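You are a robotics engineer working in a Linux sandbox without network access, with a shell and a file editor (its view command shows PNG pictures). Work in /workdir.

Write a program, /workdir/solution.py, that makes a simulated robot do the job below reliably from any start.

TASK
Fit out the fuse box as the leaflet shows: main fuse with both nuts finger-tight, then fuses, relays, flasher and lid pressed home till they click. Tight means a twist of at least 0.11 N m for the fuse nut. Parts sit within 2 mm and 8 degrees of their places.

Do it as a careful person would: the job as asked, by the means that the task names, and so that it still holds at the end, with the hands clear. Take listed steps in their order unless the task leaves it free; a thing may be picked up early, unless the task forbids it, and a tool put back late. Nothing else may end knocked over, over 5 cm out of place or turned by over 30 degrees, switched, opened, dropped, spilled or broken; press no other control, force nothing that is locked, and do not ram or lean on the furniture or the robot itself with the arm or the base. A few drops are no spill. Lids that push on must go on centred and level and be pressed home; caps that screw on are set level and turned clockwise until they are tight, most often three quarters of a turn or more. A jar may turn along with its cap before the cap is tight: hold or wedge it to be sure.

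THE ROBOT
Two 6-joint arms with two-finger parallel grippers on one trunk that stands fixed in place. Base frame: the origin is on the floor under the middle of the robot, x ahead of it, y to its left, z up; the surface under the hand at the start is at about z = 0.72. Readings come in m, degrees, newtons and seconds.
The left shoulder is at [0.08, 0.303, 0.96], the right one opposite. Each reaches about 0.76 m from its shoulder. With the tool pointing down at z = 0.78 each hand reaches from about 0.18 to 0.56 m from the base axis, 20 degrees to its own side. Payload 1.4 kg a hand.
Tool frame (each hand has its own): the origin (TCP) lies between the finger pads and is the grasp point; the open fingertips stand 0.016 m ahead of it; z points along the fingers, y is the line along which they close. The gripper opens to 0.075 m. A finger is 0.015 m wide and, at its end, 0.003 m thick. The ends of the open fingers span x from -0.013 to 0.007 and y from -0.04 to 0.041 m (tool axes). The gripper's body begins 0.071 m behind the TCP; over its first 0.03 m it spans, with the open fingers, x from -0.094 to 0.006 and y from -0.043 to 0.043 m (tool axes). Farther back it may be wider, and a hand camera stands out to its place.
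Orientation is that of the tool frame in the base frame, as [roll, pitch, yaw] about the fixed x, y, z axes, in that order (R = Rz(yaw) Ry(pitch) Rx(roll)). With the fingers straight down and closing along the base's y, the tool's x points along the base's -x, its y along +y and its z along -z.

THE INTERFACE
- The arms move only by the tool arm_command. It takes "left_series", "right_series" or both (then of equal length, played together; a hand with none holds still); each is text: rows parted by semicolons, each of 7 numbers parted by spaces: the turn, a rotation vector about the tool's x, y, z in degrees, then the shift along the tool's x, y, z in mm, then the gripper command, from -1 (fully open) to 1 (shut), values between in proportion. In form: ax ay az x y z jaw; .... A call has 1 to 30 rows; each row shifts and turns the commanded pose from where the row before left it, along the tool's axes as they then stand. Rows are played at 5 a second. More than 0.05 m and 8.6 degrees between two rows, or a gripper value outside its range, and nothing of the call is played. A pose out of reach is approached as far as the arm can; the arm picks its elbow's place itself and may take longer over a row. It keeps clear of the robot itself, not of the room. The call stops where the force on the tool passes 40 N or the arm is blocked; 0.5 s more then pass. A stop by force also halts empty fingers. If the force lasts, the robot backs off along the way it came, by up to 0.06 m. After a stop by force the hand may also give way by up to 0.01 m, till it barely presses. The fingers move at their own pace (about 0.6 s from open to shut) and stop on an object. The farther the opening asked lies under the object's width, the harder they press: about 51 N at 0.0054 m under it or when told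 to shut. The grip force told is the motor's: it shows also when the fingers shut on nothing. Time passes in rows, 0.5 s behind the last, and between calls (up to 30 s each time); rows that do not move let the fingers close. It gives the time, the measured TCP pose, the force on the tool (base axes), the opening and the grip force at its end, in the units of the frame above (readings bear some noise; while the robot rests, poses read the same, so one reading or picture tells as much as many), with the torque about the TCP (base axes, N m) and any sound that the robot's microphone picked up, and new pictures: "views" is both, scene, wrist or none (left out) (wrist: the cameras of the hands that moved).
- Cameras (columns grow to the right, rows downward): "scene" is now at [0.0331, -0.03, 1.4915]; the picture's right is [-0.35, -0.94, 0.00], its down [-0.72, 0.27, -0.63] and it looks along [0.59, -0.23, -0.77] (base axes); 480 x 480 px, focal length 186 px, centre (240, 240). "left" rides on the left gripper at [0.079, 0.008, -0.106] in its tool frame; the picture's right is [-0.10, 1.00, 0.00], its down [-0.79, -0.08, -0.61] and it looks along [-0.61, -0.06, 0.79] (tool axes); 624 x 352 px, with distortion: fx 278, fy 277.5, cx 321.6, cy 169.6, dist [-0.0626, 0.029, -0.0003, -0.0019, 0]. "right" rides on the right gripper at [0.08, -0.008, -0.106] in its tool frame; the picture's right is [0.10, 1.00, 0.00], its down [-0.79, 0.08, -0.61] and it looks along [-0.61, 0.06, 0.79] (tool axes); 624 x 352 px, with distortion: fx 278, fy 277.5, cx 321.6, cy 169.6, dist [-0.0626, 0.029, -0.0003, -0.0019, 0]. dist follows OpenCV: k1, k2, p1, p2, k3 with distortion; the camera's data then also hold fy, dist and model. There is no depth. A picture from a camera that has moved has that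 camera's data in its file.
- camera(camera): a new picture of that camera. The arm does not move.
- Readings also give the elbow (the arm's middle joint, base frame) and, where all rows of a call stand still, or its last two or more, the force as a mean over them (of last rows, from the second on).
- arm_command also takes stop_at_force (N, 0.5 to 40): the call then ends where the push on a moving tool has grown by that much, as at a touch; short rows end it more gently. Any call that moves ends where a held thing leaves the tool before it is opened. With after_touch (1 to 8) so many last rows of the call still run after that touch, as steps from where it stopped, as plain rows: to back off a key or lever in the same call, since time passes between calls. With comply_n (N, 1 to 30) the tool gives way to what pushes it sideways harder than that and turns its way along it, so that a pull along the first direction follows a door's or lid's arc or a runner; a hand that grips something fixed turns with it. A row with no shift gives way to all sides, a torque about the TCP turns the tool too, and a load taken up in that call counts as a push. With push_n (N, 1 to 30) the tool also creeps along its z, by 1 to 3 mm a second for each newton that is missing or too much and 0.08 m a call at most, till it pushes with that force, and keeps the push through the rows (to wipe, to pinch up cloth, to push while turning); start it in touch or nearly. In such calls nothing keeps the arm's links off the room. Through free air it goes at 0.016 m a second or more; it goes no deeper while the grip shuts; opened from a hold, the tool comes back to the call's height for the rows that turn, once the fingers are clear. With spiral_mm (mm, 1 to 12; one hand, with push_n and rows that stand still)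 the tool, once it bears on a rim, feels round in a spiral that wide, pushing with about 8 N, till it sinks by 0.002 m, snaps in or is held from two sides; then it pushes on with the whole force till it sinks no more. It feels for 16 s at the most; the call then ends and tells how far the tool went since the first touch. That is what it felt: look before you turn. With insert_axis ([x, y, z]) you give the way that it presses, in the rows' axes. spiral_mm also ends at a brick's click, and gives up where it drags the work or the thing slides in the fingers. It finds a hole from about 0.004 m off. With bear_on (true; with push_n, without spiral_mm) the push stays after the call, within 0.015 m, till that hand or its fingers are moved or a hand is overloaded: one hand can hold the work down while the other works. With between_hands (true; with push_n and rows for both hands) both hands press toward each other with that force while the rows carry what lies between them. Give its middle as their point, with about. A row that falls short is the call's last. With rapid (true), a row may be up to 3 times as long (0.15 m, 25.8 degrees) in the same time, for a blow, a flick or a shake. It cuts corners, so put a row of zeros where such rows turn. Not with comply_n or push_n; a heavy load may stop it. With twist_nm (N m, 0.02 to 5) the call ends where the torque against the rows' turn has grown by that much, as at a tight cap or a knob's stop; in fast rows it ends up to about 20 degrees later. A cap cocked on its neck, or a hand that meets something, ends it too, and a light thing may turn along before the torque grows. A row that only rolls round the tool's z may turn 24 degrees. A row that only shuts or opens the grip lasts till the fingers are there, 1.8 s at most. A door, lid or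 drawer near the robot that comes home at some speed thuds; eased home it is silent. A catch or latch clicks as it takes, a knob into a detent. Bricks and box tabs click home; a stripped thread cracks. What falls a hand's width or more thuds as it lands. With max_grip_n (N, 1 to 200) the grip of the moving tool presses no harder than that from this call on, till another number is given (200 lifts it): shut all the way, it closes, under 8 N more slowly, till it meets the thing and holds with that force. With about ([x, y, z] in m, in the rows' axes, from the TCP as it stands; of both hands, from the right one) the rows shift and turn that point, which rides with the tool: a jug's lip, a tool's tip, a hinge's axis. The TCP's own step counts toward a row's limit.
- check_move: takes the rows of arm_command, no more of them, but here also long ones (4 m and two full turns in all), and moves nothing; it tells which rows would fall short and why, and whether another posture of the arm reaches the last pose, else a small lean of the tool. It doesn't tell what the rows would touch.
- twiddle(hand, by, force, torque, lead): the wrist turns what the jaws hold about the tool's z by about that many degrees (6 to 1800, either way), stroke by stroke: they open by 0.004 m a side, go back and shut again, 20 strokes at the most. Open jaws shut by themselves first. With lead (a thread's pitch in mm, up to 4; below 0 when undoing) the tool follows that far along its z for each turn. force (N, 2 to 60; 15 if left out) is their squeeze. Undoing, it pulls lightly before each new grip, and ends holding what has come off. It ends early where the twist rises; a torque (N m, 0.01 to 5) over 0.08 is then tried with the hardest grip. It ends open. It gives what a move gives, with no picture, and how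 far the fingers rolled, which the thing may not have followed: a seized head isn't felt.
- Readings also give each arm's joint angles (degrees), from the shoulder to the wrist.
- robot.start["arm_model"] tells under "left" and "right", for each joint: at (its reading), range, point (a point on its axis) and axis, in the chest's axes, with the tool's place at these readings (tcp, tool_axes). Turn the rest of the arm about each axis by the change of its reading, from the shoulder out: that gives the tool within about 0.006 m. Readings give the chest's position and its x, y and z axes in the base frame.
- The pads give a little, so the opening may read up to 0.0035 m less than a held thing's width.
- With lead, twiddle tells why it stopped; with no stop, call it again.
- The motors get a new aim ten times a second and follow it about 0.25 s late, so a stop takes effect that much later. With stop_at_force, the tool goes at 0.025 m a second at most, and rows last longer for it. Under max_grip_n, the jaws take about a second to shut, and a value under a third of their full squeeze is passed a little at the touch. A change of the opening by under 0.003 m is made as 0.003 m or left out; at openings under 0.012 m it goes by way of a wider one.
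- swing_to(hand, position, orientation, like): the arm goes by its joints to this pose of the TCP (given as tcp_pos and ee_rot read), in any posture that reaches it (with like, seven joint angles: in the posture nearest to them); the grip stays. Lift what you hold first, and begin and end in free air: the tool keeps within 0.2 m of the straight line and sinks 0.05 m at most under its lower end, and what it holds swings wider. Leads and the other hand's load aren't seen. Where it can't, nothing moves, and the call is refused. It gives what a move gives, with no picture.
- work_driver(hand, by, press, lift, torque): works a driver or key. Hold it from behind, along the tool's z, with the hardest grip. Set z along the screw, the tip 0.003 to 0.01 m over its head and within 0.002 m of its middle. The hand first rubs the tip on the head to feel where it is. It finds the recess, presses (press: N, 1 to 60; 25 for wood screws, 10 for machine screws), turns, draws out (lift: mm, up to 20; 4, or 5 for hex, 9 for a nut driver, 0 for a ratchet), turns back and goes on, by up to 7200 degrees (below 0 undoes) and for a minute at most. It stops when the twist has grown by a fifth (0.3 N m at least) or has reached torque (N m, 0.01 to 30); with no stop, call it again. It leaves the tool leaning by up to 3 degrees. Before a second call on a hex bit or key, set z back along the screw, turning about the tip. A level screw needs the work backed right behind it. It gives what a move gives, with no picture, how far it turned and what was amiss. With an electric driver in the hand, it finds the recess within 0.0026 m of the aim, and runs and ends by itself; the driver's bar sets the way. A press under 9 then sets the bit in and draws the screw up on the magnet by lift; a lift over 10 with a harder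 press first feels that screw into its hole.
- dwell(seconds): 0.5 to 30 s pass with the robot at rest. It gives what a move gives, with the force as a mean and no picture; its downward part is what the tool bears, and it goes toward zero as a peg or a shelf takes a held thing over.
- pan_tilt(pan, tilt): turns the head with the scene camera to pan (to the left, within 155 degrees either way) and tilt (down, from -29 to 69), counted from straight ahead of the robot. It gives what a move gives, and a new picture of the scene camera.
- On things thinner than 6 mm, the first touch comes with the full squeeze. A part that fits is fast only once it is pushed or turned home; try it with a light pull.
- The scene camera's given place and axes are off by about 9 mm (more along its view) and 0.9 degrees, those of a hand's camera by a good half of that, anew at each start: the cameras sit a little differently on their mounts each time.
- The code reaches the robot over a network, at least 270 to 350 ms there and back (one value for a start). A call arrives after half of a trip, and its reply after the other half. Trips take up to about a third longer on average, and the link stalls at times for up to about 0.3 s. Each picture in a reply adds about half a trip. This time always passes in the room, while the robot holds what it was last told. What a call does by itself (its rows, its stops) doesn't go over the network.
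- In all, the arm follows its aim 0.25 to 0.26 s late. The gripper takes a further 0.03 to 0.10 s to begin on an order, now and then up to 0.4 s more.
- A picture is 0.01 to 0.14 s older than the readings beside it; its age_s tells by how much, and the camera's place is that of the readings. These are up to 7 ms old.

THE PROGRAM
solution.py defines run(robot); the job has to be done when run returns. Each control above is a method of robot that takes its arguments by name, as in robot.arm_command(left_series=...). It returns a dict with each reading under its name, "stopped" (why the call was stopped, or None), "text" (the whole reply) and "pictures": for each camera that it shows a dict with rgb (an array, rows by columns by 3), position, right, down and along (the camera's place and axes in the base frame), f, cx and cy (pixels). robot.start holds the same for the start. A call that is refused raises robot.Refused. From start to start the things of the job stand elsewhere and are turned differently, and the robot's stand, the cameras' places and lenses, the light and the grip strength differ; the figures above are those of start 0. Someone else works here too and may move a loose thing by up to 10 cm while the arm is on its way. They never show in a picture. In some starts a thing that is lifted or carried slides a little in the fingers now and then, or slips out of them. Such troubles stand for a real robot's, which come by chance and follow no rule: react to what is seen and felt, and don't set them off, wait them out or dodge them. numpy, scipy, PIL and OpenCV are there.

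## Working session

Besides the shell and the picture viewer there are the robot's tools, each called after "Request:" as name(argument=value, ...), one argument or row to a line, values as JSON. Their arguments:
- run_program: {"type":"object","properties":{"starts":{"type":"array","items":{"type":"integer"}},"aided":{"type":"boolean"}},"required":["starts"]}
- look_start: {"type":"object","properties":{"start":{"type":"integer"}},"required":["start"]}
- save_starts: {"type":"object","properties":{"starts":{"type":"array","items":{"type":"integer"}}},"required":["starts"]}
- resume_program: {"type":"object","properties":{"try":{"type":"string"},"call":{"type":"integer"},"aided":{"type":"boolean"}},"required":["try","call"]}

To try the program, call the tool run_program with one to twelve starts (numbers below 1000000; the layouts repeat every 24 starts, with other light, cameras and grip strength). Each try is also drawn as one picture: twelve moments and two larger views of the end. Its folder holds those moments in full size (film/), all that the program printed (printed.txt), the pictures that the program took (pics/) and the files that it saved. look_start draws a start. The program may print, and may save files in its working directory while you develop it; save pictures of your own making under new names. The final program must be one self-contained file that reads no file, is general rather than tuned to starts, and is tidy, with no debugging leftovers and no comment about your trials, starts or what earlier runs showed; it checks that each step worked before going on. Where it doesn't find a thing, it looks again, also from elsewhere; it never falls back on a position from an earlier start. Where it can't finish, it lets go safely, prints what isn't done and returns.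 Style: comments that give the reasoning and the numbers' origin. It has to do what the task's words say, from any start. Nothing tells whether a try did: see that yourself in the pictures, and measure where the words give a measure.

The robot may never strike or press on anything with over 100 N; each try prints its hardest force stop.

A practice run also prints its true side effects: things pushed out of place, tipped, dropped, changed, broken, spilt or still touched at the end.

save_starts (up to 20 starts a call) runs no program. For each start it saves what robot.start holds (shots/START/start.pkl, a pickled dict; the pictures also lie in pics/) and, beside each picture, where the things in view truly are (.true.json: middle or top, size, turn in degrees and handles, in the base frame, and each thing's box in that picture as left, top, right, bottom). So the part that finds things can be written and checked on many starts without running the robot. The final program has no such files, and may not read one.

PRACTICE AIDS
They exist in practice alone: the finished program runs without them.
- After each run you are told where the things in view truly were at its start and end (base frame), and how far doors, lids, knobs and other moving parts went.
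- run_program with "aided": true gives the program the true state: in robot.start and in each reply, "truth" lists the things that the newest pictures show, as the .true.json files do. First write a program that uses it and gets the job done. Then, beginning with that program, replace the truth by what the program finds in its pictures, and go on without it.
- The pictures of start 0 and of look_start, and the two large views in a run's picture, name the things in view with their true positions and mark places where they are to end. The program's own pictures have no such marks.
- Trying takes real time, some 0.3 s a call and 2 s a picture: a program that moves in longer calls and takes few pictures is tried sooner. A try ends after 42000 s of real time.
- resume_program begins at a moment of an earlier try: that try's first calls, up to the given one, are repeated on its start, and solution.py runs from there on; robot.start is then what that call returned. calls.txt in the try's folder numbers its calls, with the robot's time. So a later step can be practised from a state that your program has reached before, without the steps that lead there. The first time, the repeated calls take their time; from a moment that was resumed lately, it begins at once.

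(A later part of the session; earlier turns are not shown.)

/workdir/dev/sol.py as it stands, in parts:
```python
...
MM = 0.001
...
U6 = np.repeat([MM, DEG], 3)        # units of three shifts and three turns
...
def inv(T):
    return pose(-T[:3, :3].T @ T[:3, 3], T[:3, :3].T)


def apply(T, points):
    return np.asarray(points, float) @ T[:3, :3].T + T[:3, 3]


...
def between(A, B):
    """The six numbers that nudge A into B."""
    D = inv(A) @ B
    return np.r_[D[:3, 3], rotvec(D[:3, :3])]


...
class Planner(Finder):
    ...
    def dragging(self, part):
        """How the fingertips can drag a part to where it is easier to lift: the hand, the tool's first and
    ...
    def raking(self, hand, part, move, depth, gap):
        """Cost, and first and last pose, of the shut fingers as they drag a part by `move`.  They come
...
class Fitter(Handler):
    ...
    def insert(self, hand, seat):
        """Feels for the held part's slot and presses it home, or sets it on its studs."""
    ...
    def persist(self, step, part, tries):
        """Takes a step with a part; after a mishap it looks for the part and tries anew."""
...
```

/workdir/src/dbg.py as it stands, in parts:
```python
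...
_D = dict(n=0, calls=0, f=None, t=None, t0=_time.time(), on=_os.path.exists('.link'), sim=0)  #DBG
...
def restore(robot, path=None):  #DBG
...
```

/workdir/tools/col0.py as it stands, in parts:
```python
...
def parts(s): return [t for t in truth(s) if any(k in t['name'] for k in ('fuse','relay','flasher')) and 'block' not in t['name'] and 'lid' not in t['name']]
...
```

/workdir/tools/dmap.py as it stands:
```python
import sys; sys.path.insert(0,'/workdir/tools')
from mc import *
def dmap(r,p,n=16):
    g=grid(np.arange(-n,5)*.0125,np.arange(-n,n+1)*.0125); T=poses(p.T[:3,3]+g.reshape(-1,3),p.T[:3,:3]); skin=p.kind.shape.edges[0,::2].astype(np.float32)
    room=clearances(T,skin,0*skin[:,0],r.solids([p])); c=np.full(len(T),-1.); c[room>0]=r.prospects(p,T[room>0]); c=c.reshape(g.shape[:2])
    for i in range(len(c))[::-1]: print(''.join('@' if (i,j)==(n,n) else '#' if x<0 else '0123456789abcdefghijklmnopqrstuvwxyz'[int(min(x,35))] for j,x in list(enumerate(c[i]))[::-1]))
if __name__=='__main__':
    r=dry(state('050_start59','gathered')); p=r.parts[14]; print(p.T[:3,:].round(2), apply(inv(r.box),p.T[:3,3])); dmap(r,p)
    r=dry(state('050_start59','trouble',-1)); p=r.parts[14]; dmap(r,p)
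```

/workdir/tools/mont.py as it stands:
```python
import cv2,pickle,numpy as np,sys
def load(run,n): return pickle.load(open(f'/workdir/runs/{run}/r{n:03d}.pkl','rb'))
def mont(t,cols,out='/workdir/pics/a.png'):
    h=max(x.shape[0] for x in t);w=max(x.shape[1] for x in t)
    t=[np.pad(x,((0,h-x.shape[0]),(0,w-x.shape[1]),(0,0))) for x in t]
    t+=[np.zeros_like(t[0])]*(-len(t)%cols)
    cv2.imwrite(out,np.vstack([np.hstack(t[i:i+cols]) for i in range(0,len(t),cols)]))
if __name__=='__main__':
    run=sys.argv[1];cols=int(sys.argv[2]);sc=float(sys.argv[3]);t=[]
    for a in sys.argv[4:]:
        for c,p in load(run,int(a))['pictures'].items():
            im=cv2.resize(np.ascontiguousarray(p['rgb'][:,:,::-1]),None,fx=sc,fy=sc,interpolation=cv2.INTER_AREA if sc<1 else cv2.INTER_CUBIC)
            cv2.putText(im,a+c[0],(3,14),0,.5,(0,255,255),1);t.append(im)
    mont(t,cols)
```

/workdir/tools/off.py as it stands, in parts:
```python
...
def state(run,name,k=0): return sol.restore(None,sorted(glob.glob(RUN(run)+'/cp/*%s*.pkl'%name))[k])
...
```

View /workdir/pics/a.png

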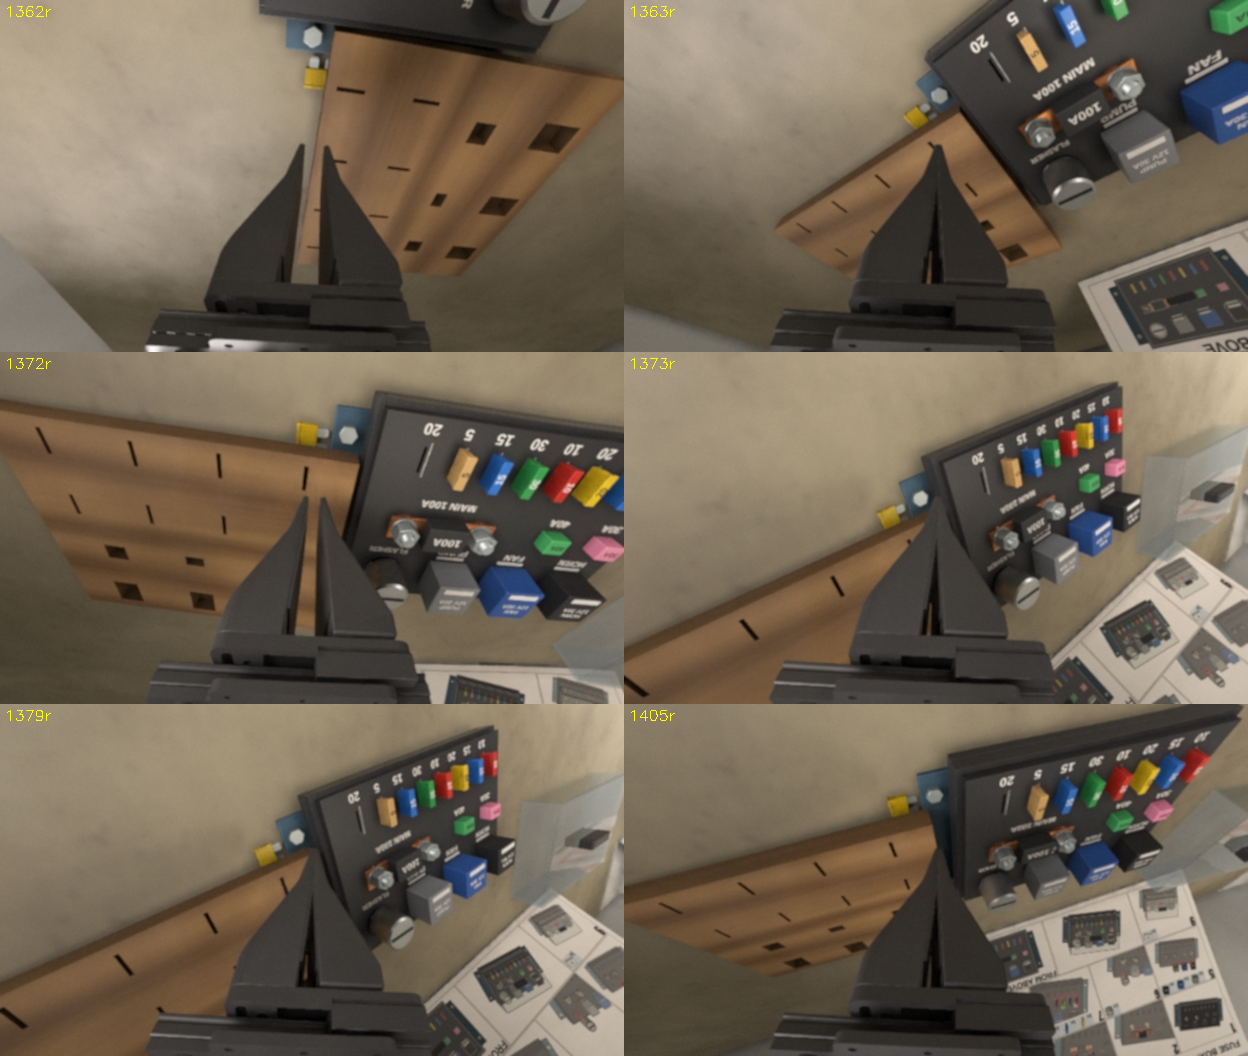

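```bash
cd /workdir && grep -n "TROUBLE" runs/055_start71/log.txt | head -5 | cut -c1-150; tools/l 055_start71 2790 2960 " box | cand |settled|faces" 170 | head -60; python3 - <<'E'
import sys; sys.path.insert(0,'tools')
from off import *
for n in 'found','done_pump','done_flasher','above_10_A_fuse_of_slot_1','done_5_A':
    r=state('055_start71',n); print(n,(between(r.box,r.block)/U6).round(1))
E
```

```text
1189:[1852 591 4391] TROUBLE the right nut does not tighten 
1749:[2822 869 6495] TROUBLE the flasher or the block is not where it was 
1820:[2930 897 6713] TROUBLE the fingers missed the 10 A fuse of slot 1 
1981:[3238 983 7323] TROUBLE the block came up as well 
1994:[3269 989 7382] TROUBLE the right arm was stopped: stopped in row 11 (right hand): the held thing left the tool; the commanded pose is now the me
[2790 863 6427] pressed 12.0 [-0.05 0.13 14.62]
[2792 864 6429] box
[2792 864 6429] at [0.26 0.16 3.8 ] [-0 0.29 0.11] [-1.52 0.15 5.14] 
[2793 864 6432] pressed 20.0 [-0.66 0.59 20.42]
[2795 865 6434] box
[2795 865 6434] at [0.19 -0.83 -1.35] [0.09 0.39 0.01] [-2.17 -0.46 6.64] heard: snap
[2797 866 6439] RESULT pump relay
[2797 866 6439] checkpoint done pump relay
[2797 866 6439] PICK flasher right [-0.38 0.92 -0 ] [-0.92 -0.38 0 ] 0 0 0.0210 0.0439
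[2801 867 6450] locate flasher 0.36 shown 1.00 False [-1.95 -1.03 -0.06] [0 0 -0.39]
[2803 868 6453] locate flasher 0.32 shown 1.00 False [-1.29 -1.81 0.02] [-0 -0 5.25]
[2809 868 6463] shut right 0.0256 0.0279
[2810 868 6466] LAY flasher [0.32 -0.02 0.73] [-0.38 0.92 0 ]
[2817 868 6481] PICK flasher left [-0.38 0.92 0 ] [-0.92 -0.38 0 ] 0 0 0.0210 0.0439
[2822 869 6495] locate flasher 0.22 shown 1.00 True [-0.93 -2.37 0.08] [0 -0.13 -1.63]
[2822 869 6495] TROUBLE the flasher or the block is not where it was 
[2822 869 6495] checkpoint trouble
[2843 874 6542] print flasher 57.0 0.40537146
[2843 874 6542] FOUND flasher 0.56 [0.32 -0.02 0.73] [0.55 -0.84 -0 ]
[2843 874 6542] PICK flasher left [0.55 -0.84 -0 ] [0.84 0.55 0 ] 0 0 0.0210 0.0440
[2848 875 6557] locate flasher 0.26 shown 1.00 False [1.01 0.26 0.03] [-0.1 -0.08 -1.7 ]
[2854 876 6566] locate flasher 0.27 shown 1.00 False [0.61 -0.25 0.04] [-0.05 -0.02 -1.6 ]
[2860 876 6576] shut left 0.0264 0.0280
[2861 876 6579] MEET [0.28 0.1 0.8 ] [-0.36 -0.68 -0.64] [-0.18 0.79 -0.59] [0 1 0] 10
[2867 878 6592] held left 3.20 [-0.81 0.69 0.09]
[2867 878 6592] print flasher 0.0 0.63673127
[2872 879 6605] held right 3.30 [0.75 0.34 0.43]
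[2872 879 6605] print flasher 1.5 0.57573956
[2879 879 6617] shut right 0.0255 0.0280
[2889 881 6641] held right 2.50 [0.37 -0.69 0.2 ]
[2889 881 6641] print flasher 0.0 0.61304456
[2889 881 6641] checkpoint above flasher
[2892 882 6646] box
[2893 883 6647] box
[2894 884 6649] box
[2895 885 6650] box
[2897 886 6654] box
[2897 886 6654] at [-2.11 -3.93 8.77] [-0.05 0.66 0.32] [0.21 0.47 0.17] 
[2897 886 6654] gauge 2.2 [1.09 -0.75 16.99]
[2900 887 6658] box
[2901 888 6660] box
[2902 889 6662] box
[2903 890 6663] box
[2905 891 6667] box
[2905 891 6667] at [-1.26 0.16 6.71] [-0.09 0.76 -0.23] [-1.55 -0.79 -0.82] 
[2906 891 6670] pressed 5.0 [1.3 0.24 5.99]
[2908 892 6672] box
[2908 892 6672] at [-1.21 0.86 0.83] [-0.09 0.66 -0.14] [1.2 0.57 4.28] 
[2909 892 6675] pressed 12.0 [2.48 0.66 13 ]
[2911 893 6677] box
[2911 893 6677] at [-0.94 1.08 0.61] [-0.07 0.56 -0.13] [0.47 0.18 4.85] 
[2912 893 6680] pressed 20.0 [1.73 -0.43 17.41]
[2914 894 6682] box
[2914 894 6682] at [-0.46 0.41 -0.77] [-0.06 0.45 -0.22] [3.82 1.56 4.41] heard: snap
[2916 895 6687] RESULT flasher
[2916 895 6687] checkpoint done flasher
[2916 895 6687] PICK 10 A#1 right [0 1 -0] [0 0 -1] 40 25 0.0051 0.0348
[2920 896 6697] locate 10 A#1 0.82 shown 0.97 True [-2.01 -0.22 -0.54] [0.03 0.33 0.72]
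[2922 897 6701] locate 10 A#1 0.61 shown 0.64 True [0.35 -0.43 0.07] [0.04 -0.13 0.94]
[2929 897 6712] shut right 0.0 0.0188
found [  10. -255.    0.    0.    0.    0.]
done_pump [  10. -255.    0.    0.    0.    0.]
done_flasher [  10. -255.    0.    0.    0.    0.]
above_10_A_fuse_of_slot_1 [  10. -255.    0.    0.    0.    0.]
done_5_A [  46.7 -208.1    0.7    0.9    0.1    0.4]
```

```bash
cd /workdir && tools/l 055_start71 3214 3420 " box| cand |settled|faces| at |pressed|gauge" 190 | head -70; tools/vv 055_start71 3 975 976 977 979 981 982 983 988 989 990 993 996
```

```text
[3214 974 7272] RESULT 20 A#3
[3214 974 7272] checkpoint done 20 A#3
[3214 974 7272] PICK 10 A#4 right [0 0 1] [1 0 0] 0 0 0.0123 0.0351
[3218 975 7280] locate 10 A#4 0.66 shown 1.00 True [-2.45 -1.34 -0.21] [0.12 -0.7 -1.34]
[3222 976 7286] locate 10 A#4 0.65 shown 1.00 True [-0.86 -0.64 -0.08] [0.13 -0.48 -0.51]
[3228 976 7298] shut right 0.0178 0.0191
[3229 976 7300] pry [0.75 0.01 1.84 -0.12 0.09 -0.02] [-0.51 -0.15 5.59] [0.04 0.02 -0.05] 0.0178
[3230 977 7304] pry [-0.4 4.16 1.07 7.7 -0.32 -0.41] [2.44 -1.14 7.04] [0.27 0.08 0.05] 0.0178
[3231 978 7307] pry [-0.4 6.97 0.76 14.99 -0.17 -0.19] [2.27 -1.27 6.93] [0.37 0.02 0.04] 0.018
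[3232 979 7310] pry [0.39 9.81 1.84 22.62 -0.35 -0.22] [1.17 -1.7 6.52] [0.27 0.11 0.07] 0.0183
[3233 980 7313] pry [0.58 13.31 2.71 30.84 -0.08 0.05] [0.2 -0.77 9.66] [0.23 0 0 ] 0.0181
[3234 981 7316] pry [0.43 17 2.75 39.08 0.01 0.02] [-1.78 -0.5 8.87] [0.05 -0.06 0.08] 0.0181
[3238 983 7323] TROUBLE the block came up as well 
[3238 983 7323] checkpoint trouble
[3255 987 7352] FOUND 10 A#4 0.68 [0.47 -0.37 0.75] [0.48 0.12 0.87]
[3255 987 7352] PICK 10 A#4 right [0 0 1] [0 1 0] 0 0 0.0070 0.0211
[3259 988 7362] locate 10 A#4 0.59 shown 1.00 True [0.71 0.57 -0.05] [-0.22 0.34 1.66]
[3261 989 7365] locate 10 A#4 0.70 shown 1.00 True [0.05 -1.34 0.27] [-0.11 0.12 3.79]
[3265 989 7372] shut right 0.0039 0.0051
[3269 989 7382] TROUBLE the right arm was stopped: stopped in row 11 (right hand): the held thing left the tool; the commanded pose is now the measured one 
[3269 989 7382] checkpoint trouble
[3291 995 7421] FOUND 10 A#4 0.71 [0.5 -0.32 0.75] [-0.33 0.11 0.94]
[3291 995 7421] PICK 10 A#4 right [0 0 1] [-1 0 0] 0 0 0.0123 0.0351
[3295 996 7430] locate 10 A#4 0.62 shown 1.00 False [0.33 -1.41 -0.07] [-0 -0 23.23]
[3298 997 7435] locate 10 A#4 0.45 shown 1.00 True [-1.27 2.59 0.1 ] [0.3 -0.09 -7.07]
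[3302 997 7444] shut right 0.0178 0.0191
[3303 997 7446] pry [0.95 -1.71 1.61 0.37 0.21 -0.05] [-0.68 0.71 6.11] [0.07 0 -0.02] 0.0178
[3304 998 7449] pry [0.22 3.32 1.99 8.82 0.37 -0.5 ] [2.22 0.52 6.94] [0.13 0.02 0.02] 0.0178
[3305 999 7452] pry [0.14 5.99 2.71 16.41 0.25 -0.65] [2.16 0.82 6.36] [0.03 0.06 0.07] 0.0178
[3306 1000 7456] pry [0.17 9.62 3.72 23.5 -0.01 -0.42] [2.81 0.79 5.7 ] [0.15 0.01 0.05] 0.0178
[3307 1001 7459] pry [0.21 13.28 3.82 31.42 0.24 -0.29] [2.91 1.24 5.31] [0.12 0.07 0.07] 0.0178
[3308 1002 7462] pry [0.19 16.65 4.41 38.42 -0.28 0.19] [2.56 0.5 2.86] [0.07 0.05 0.04] 0.0178
[3312 1004 7469] LAY 10 A#4 [0.32 0 0.73] [-0 -0 1]
[3332 1008 7517] FOUND 10 A#4 0.42 [0.32 0.01 0.73] [1 0 0]
[3332 1008 7517] PICK 10 A#4 left [1 -0 -0] [0 1 0] 0 0 0.0171 0.0211
[3336 1009 7526] locate 10 A#4 0.46 shown 1.00 True [-0.19 -2.07 0.06] [-0.52 -0.18 -7.01]
[3339 1010 7531] locate 10 A#4 0.48 shown 1.00 True [0.93 0.5 -0.06] [0.84 0.32 -10.43]
[3346 1010 7542] shut left 0.0039 0.0051
[3347 1010 7545] MEET [0.29 -0 0.81] [-0.38 -0.78 -0.5 ] [0.23 0.45 -0.86] [1 0 0] 0
[3354 1012 7566] held left 3.82 [-0.15 0.68 0.24]
[3360 1013 7579] held right 3.02 [2.25 1.37 1.28]
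[3369 1013 7592] shut right 0.0178 0.0191
[3378 1015 7613] held right 5.46 [-2.15 -0.36 -0.48]
[3378 1015 7613] checkpoint above 10 A#4
```

View /workdir/pics/a.png

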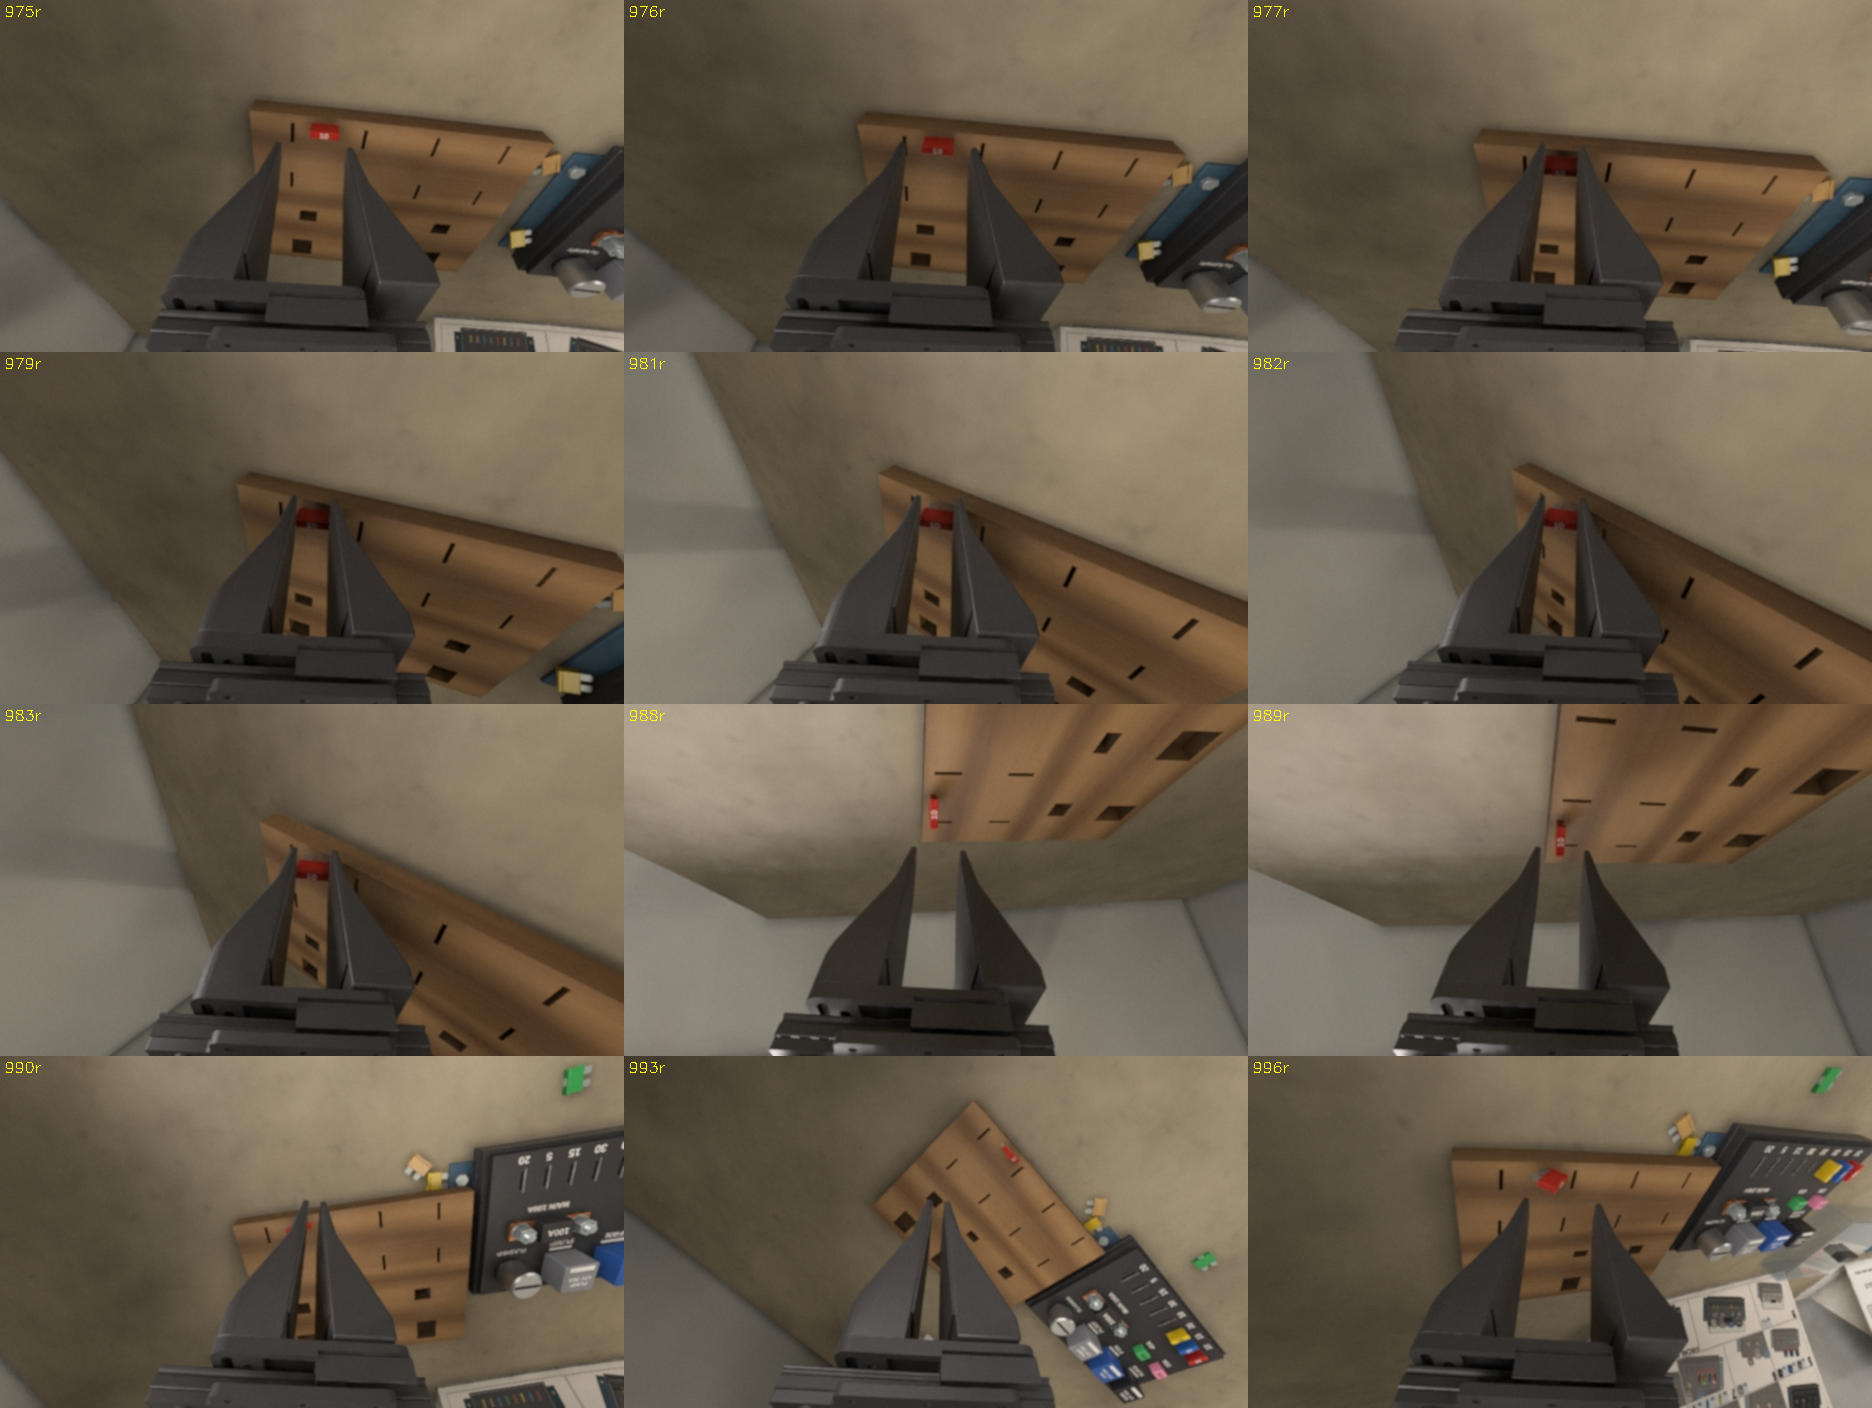

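```bash
cd /workdir && grep -n "def " src/s2_arm.py && sed -n '/def press/,/def ease/p' src/s2_arm.py && cat dev/e23.py dev/full.py
```

```text
16:def finger_solids(opening):
33:def gripper_points(opening):
53:    def __init__(self, robot, side):
86:    def chain(self, q):
96:    def forward(self, q):
99:    def droop(self, q):
108:    def slip(self, q):
117:    def tool(self, q=None):
121:    def set_errors(self, errors):
134:    def angles(self, T):
153:    def postures(self, T, elbow=BENT, margin=4 * DEG):
163:    def solve(self, T):
171:    def read(self, reply):
188:    def holding(self):
191:    def clicked(self):
194:    def check_load(self):
198:    def view(self, picture=None):
210:    def rows(self, commands):
222:    def send(self, rows, **options):
227:    def take(self, reply):
232:    def play(self, commands, **options):
246:    def rebase(self):
254:    def lead(self, direction):
257:    def learn(self, missed, way, gain):
265:    def stopped(self):
268:    def follow(self, path, learn=True, push=0.0, **options):
287:    def kick(self, step, **options):
302:    def line(self, T, step=15 * MM, start=None):
309:    def arc(self, goal, start=None):
315:    def go(self, T, step=15 * MM, **options):
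318:    def lever(self, point):
323:    def settle(self, T, point=(0, 0, TIP), within=0.5 * MM, angle=0.7 * DEG, weight=1.0, tries=30):
352:    def dip(self, distance, force):
360:    def press(self, T, point, force, onward=False):
374:    def ease(self):
377:    def set_opening(self, opening):
    def press(self, T, point, force, onward=False):
        """Moves `point` of the tool straight to its place in T and pushes on with `force`; `onward` from the last push.

        Each joint is commanded beyond its place by just the torque that this force asks of it.  A
        plain command beyond the contact would push askew and let the soft wrist fold.
        """
        goal = self.solve(T)
        torque = self.lever(point) @ force
        way = np.where(np.abs(goal - self.q) > 0.12 * DEG, np.sign(goal - self.q), 0)
        start = self.command if onward else self.q + 0.9 * self.lead(way)
        peak = goal + 0.9 * self.lead(way) + torque / STIFFNESS
        self.play([*np.linspace(start, peak, 6)] + [peak] * 3)
        return self.force

    def ease(self):

def run(robot):
    r = restore(robot); _D['limit'] = 9 * 60
    p = r.parts[3]; p.T = shift(0.071, -0.015) @ p.T
    try:
        r.persist(r.fit, p, 3)
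    except _Stop: print('time')

_run = run
def run(robot):
    _D['limit'] = 210 * 60
    try: _run(robot)
    except _Stop: print('time')
```

```bash
cd /workdir && tools/ed <<'E'
sub('s8','''        for angle in range(0, 41, 8):        # its pins are 6.5 mm long and 12.5 mm from the pivot on average
''','''        for angle in 0, 8, 16, 24, 32, 40, 28, 18, 10, 2, -6:        # the far pin comes out, and on the way back it is the lever's pivot
''')
sub('s7','part.T[2, 2] > 0.9 and over','part.T[2, 2] > 0.5 and over')
E
cat > dev/e24.py <<'E'

def run(robot):
    r = restore(robot); _D['limit'] = 12 * 60
    p = r.parts[12]
    for q in r.parts: q.reread = False
    try:
        r.persist(r.fit, p, 3)
    except _Stop: print('time')
E
cat dev/e14.py; sed -n 1,63p src/dbg.py | cut -c1-170 | grep -n "def \|fresh" 
```

```text
def fresh(robot, name='found'):
    import glob
    s = int(_os.getcwd().split('start')[-1]); r = restore(robot, sorted(glob.glob('/workdir/runs/*_start%d/cp/*_%s.pkl' % (s, name)))[-1])
    for h in r.hands: h.command = h.q.copy()
    for p, n in zip(r.parts, parts_list()): p.seat = n.seat
    return s, r
4:def log(*a):  #DBG
8:def trace(h, r):  #DBG
16:def keep_view(v):  #DBG
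21:def load_view(run, n):  #DBG
24:def draw(v, shapes, centre=None, size=60, zoom=4, text=''):  #DBG
33:    def persistent_id(self, o):  #DBG
39:    def persistent_load(self, p): return _D.get('robot') if p == 'robot' else None if p == 'none' else KINDS[p[1:]] if p[0] == 'k' else globals()[p[1:]]  #DBG
40:def checkpoint(obj, name):  #DBG
44:def restore(robot, path=None):  #DBG
56:def shot(v, shapes, text='', centre=None, size=None):  #DBG
61:def keep_held(v, kind, T, r):  #DBG
```

```bash
cd /workdir && ls -d runs/*start{12,36,60,47,23,71}; for r in runs/*start{12,36}; do echo $r; grep -h "DRAG\|MOVED\|PICK pump\|FOUND pump" $r/log.txt | cut -c1-200| head -8; done; python3 - <<'E'
import sys; sys.path.insert(0,'tools')
from dmap import *
r=dry(state('055_start60','found')); p=r.parts[7]; print(p.T.round(3), apply(inv(r.box),p.T[:3,3]), r.box.round(3))
for q in r.parts: print(q.name,(q.T[:3,3]/MM).round())
dmap(r,p)
E
tools/vv 055_start60 2 96 97 101 102
```

```text
runs/011_start12
runs/012_start12
runs/017_start23
runs/033_start12
runs/033_start23
runs/036_start12
runs/036_start23
runs/037_start12
runs/038_start12
runs/039_start12
runs/040_start12
runs/041_start12
runs/042_start23
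runs/043_start23
runs/044_start36
runs/045_start36
runs/047_start23
runs/047_start36
runs/048_start47
runs/049_start47
runs/055_start60
runs/055_start71
runs/011_start12
runs/012_start12
runs/033_start12
[157 75 401] FOUND pump relay 0.83 [0.73 0.05 0.73] [-0. -1. -0.]
runs/036_start12
[231 75 498] FOUND pump relay 0.81 [0.74 0.05 0.73] [-0. -1.  0.]
runs/037_start12
runs/038_start12
runs/039_start12
runs/040_start12
runs/041_start12
runs/044_start36
[248 81 561] FOUND pump relay 0.84 [0.73 0.05 0.73] [-0. -1. -0.]
[248 81 561] DRAG 40 A cartridge right [-77.27 -20.71   0.  ] [ 1.92 82.08 46.07  2.44 88.15 88.83] [-0.    0.79 -0.62]
[292 89 673] DRAG 40 A cartridge right [-65.   0.   0.] [ 1.71 78.8  53.35 -1.45 87.79 88.58] [-0.    0.79 -0.62]
[327 97 769] DRAG 40 A cartridge right [-65.   0.   0.] [ 1.79 78.69 53.57 -1.56 87.78 88.58] [-0.    0.79 -0.62]
[359 105 865] DRAG fan relay right [-82.27  47.5    0.  ] [  4.1   79.32  51.68  -4.33  95.26 -86.04] [-0.   -0.83 -0.56]
[387 113 944] DRAG pump relay left [-70.71  70.71   0.  ] [17.07 84.65 38.36 -1.47 89.39 58.23] [-0.43 -0.75 -0.5 ]
[427 121 1057] FOUND pump relay 0.84 [0.73 0.05 0.73] [-0. -1. -0.]
[427 121 1057] DRAG pump relay left [-70.71  70.71   0.  ] [17.19 84.69 38.34 -1.49 89.39 58.23] [-0.43 -0.75 -0.5 ]
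runs/045_start36
[0 0 0] DRAG fan relay right [-82.27  47.5    0.  ] [  1.33  88.9   32.6    0.61  93.99 -72.28] [-0.22 -0.84 -0.5 ] [ 759.35 -308.46  734.08]
[26 7 59] MOVED [-82.09  43.58  -0.32]
[26 7 59] DRAG 40 A cartridge right [ -0. -10.   0.] [ 12.47  84.01  44.92  -3.32  96.9  -69.96] [-0.22 -0.81 -0.54] [ 752.41 -227.98  725.97]
[55 14 127] MOVED [-0.61  1.12 -0.07]
[55 14 127] DRAG 40 A cartridge right [ -0. -10.   0.] [ 11.95  83.73  42.95  -1.16  96.51 -55.24] [-0.42 -0.73 -0.54] [ 751.8  -226.86  725.9 ]
[83 21 187] MOVED [ 0.14 -0.34 -0.02]
runs/047_start36
[[-0.98  0.   -0.18  0.73]
 [ 0.18 -0.   -0.98  0.05]
 [-0.   -1.    0.    0.73]
 [ 0.    0.    0.    1.  ]] [ 0.11  0.12 -0.01] [[ 0.97  0.25  0.    0.6 ]
 [-0.25  0.97  0.   -0.03]
 [ 0.    0.    1.    0.75]
 [ 0.    0.    0.    1.  ]]
main fuse [539. 206. 726.]
left nut [459. -72. 725.]
right nut [577. 316. 725.]
30 A cartridge [ 398. -288.  726.]
40 A cartridge [ 753. -226.  726.]
horn relay [418. -41. 734.]
fan relay [ 761. -307.  734.]
pump relay [734.  50. 734.]
flasher [ 335. -290.  734.]
10 A fuse of slot 1 [ 319. -156.  723.]
15 A fuse of slot 2 [ 673. -317.  723.]
20 A fuse of slot 3 [ 395. -401.  722.]
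10 A fuse of slot 4 [475.  33. 723.]
30 A fuse of slot 5 [402.  73. 722.]
15 A fuse of slot 6 [ 695. -411.  723.]
5 A fuse of slot 7 [ 345. -216.  723.]
20 A fuse of slot 8 [478.  80. 722.]
lid [715. 220. 771.]
###########hhhhiiiijjjjiiihhhhhgg
############gghhhhiiiiihhhhgggggf
##############ggghhhihhhggggfffff
##############ffgggghggggffffeeee
##############ee@ffgggffffeeeeddd
#############ddeeefffffeeeddddccc
############cbdddeeefeeedddccccbb
###########bb7######edddccccbbbba
###########a56##########cbbbbaaaa
##########9444##############aa865
#########84334##################3
########88222####################
########82222####################
#######821222####################
######8211111####################
######811111#####################
2####8111111#####################
1111#2111111#####################
00####111111#####################
00#####000111####################
00#0###00000011##################
```

View /workdir/pics/a.png

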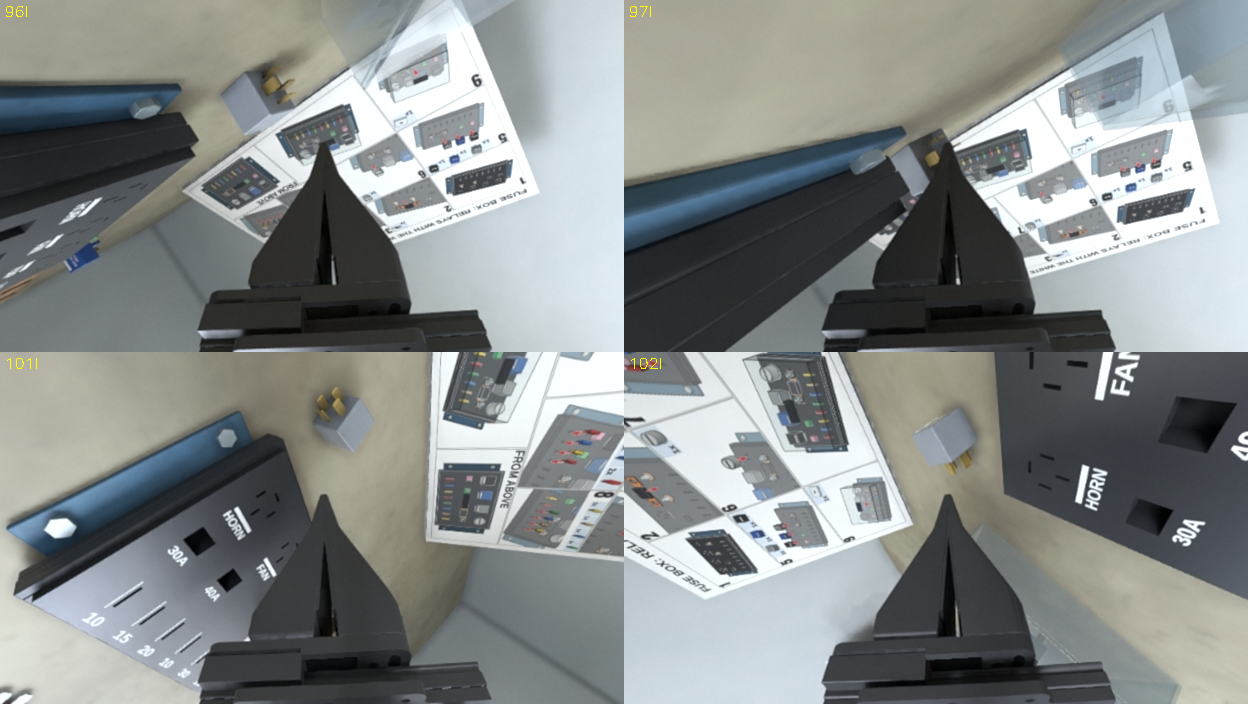

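```bash
cd /workdir && grep -h "pump" runs/04[457]_start36/log.txt runs/036_start12/log.txt | cut -c1-200| head -20; tools/l 055_start60 304 345 " box| cand |faces" 190
```

```text
[248 81 561] FOUND pump relay 0.84 [0.73 0.05 0.73] [-0. -1. -0.]
[387 113 944] DRAG pump relay left [-70.71  70.71   0.  ] [17.07 84.65 38.36 -1.47 89.39 58.23] [-0.43 -0.75 -0.5 ]
[392 114 965] locate pump relay 0.76 shown 0.84 True [-1.55 -0.69 -0.43] [-0.13  0.1   1.7 ]
[403 115 986] locate pump relay 0.55 shown 0.49 True [-0.46  0.02 -0.17] [-0.22  0.05 -1.77]
[427 121 1057] FOUND pump relay 0.84 [0.73 0.05 0.73] [-0. -1. -0.]
[427 121 1057] DRAG pump relay left [-70.71  70.71   0.  ] [17.19 84.69 38.34 -1.49 89.39 58.23] [-0.43 -0.75 -0.5 ]
[431 122 1069] locate pump relay 0.71 shown 0.81 True [-1.45  0.11 -0.4 ] [-0.17  0.18  2.3 ]
[433 123 1073] locate pump relay 0.53 shown 0.51 True [0.09 0.21 0.04] [-0.29  0.14 -0.81]
[454 129 1160] FOUND pump relay 0.83 [0.73 0.05 0.73] [-0. -1. -0.]
[454 129 1160] DRAG pump relay left [-70.71  70.71   0.  ] [17.23 84.33 39.13 -1.89 89.38 58.24] [-0.43 -0.75 -0.5 ]
[458 130 1174] locate pump relay 0.73 shown 0.78 True [-1.32  0.34 -0.37] [-0.22  0.18  2.56]
[460 131 1178] locate pump relay 0.56 shown 0.55 True [-0.   -0.76 -0.02] [-0.22  0.15 -0.72]
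[482 137 1248] FOUND pump relay 0.83 [0.73 0.05 0.73] [-0. -1.  0.]
[3417 1229 7742] DRAG pump relay left [-70.71  70.71   0.  ] [17.14 84.81 38.09 -1.36 89.39 58.22] [-0.43 -0.75 -0.5 ]
[3421 1230 7753] locate pump relay 0.41 shown 0.89 True [-1.39 -0.24 -0.35] [-0.15 -0.34  2.02]
[231 75 498] FOUND pump relay 0.81 [0.74 0.05 0.73] [-0. -1.  0.]
[304 95 702] print blue [0.18 -0.02 -0.02 -0.02]
[304 95 702] FOUND fan relay 0.85 [0.67 -0.36 0.73] [0 -1 -0]
[304 95 702] MOVED [-93.19 -57.18 0.23]
[304 95 702] DRAG pump relay left [-10.35 -38.64 0 ] [20.06 86.1 34.56 -1.22 92.24 -30.56] [62 62] [734.44 50.43 733.62]
[309 96 721] locate pump relay 0.51 shown 0.53 True [-0.74 1.7 -0.84] [-0.25 0.21 -0.85]
[312 96 727] settled 2 [0.16 0.54 -1.29] elbow 41
[321 96 740] settled 9 [-0.05 -0.84 -0.33] elbow 36
[322 96 745] dragged [-1.5 0.6 -0.1]
[341 102 798] FOUND pump relay 0.76 [0.74 0.01 0.73] [-0 -1 0]
[341 102 798] MOVED [4.17 -36.37 0.06]
[341 102 798] PICK lid left [-0 -0 1] [-1 0 0] 50 0 0.0115 0.0305
[345 103 820] locate lid 0.14 shown 0.12 False [-3.1 -2.14 -0.59] [-0 0 -21.54]
```

```bash
cd /workdir && cat > /tmp/d.py <<'E'
import sys; sys.path.insert(0,'tools')
from dmap import *
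def verbose(r,p):
    def rk(s,hand,part,move,depth,gap):
        e,path=Fitter.raking(s,hand,part,move,depth,gap); print('  ',hand.side,(move/MM).round(),depth/MM,'%.2f'%e); return e,path
    type(r).raking=rk
    d=r.dragging(p); print(None if d is None else (d[0].side,d[2]/MM))
if __name__=='__main__':
  for run in '055_start60','044_start36':
    r=dry(state(run,'found')); p=r.parts[7]; print(run,p.T[:3,3]); verbose(r,p)
E
python3 /tmp/d.py | grep -v "right.*inf"; sed -n 1,52p src/s2_arm.py
```

```text
055_start60 [0.73 0.05 0.73]
   left [-71.  71.   0.] 5.5 inf
   left [-28.  28.   0.] 5.5 inf
   left [-42.  42.   0.] 3.0 inf
   left [-26. -97.   0.] 5.5 inf
   left [-10. -39.   0.] 5.5 1.36
('left', array([-10.35, -38.64,   0.  ]))
044_start36 [0.73 0.05 0.73]
   left [-64.  64.   0.] 5.5 inf
   left [-28.  28.   0.] 5.5 inf
   left [-42.  42.   0.] 3.0 2.86
   left [-26. -97.   0.] 5.5 inf
   left [-10. -39.   0.] 5.5 1.12
('left', array([-10.35, -38.64,   0.  ]))


# ---------------------------------------------------------------- the arms

JOINTS = [0, 1, 3, 4, 5, 6]        # the third of the seven readings is a dummy
FULL_OPENING = 0.075
TIP = 16 * MM                      # the fingertips, ahead of the TCP
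# Joint stiffness (N m / rad), from force readings against the joints' lag when pressing on the bench.
STIFFNESS = np.array([80.0, 80.0, 80.0, 10.0, 10.0, 10.0])
# Lag at which a joint breaks loose from its friction: first guesses, refined as the arm moves.
FRICTION = np.array([0.6, 1.7, 1.1, 1.3, 1.1, 0.9]) * DEG
STRETCHED = 22 * DEG               # the controller straightens the elbow to about 18 degrees
BENT = 36 * DEG                    # a straighter elbow leaves little room for corrections


def finger_solids(opening):
    """The two fingers as four convex bodies in the tool frame.

    A finger, measured with the other hand's camera, is a wedge: 13 x 3 mm at the tip, its edge
    away from the camera sloping back at 47 degrees, 9 mm thick 30 mm up and 28 mm at its root.
    """
    tip = [(6, 0, 16), (-7, 0, 16), (6, 3, 16), (-7, 3, 16)]
    waist = [(4.5, 0, -14), (-40, 0, -14), (4.5, 9.5, -14), (-40, 7, -14)]
    root = [(2, 0, -66), (-94, 0, -55), (2.5, 28, -54), (-94, 22, -55)]
    return [(np.array(a + b) * MM + [0, opening / 2, 0]) * [1, side, 1]
            for side in (1, -1) for a, b in ((tip, waist), (waist, root))]


GRIPPER_BODY = cuboid((-0.094, -0.047, -0.10), (0.006, 0.047, -0.062))


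@functools.lru_cache(maxsize=64)
def gripper_points(opening):
    """Points of the gripper and the wrist, and the distance that each must keep from things."""
    fingers = finger_solids(opening)
    groups = [(fill(fingers[k], 3 * MM), 0.0) for k in (0, 2)] + [(fill(fingers[k], 10 * MM), 4.0) for k in (1, 3)]
    groups += [(fill(GRIPPER_BODY, 14 * MM), 6.0),
               (np.linspace((-0.01, 0, -0.115), (0.07, 0, -0.115), 7), 14.0),    # the camera's stalk
               ([(0.086, 0, -0.114)], 24.0),                                     # the camera
               ([(-0.044, 0, z) for z in (-0.125, -0.15, -0.17, -0.2, -0.24, -0.28)], 48.0)]
    return (np.vstack([points for points, _ in groups]).astype(np.float32),
            np.concatenate([np.full(len(points), radius * MM, np.float32) for points, radius in groups]))


class Hand:
    """One arm with its gripper and camera.

    Joint values `q` are always motor readings.  `tool(q)` is where the tool truly is: it adds the
    joint errors found by `calibrate`.  The command is tracked as joint values too, since friction
    and stiffness belong to the joints.
    """
```

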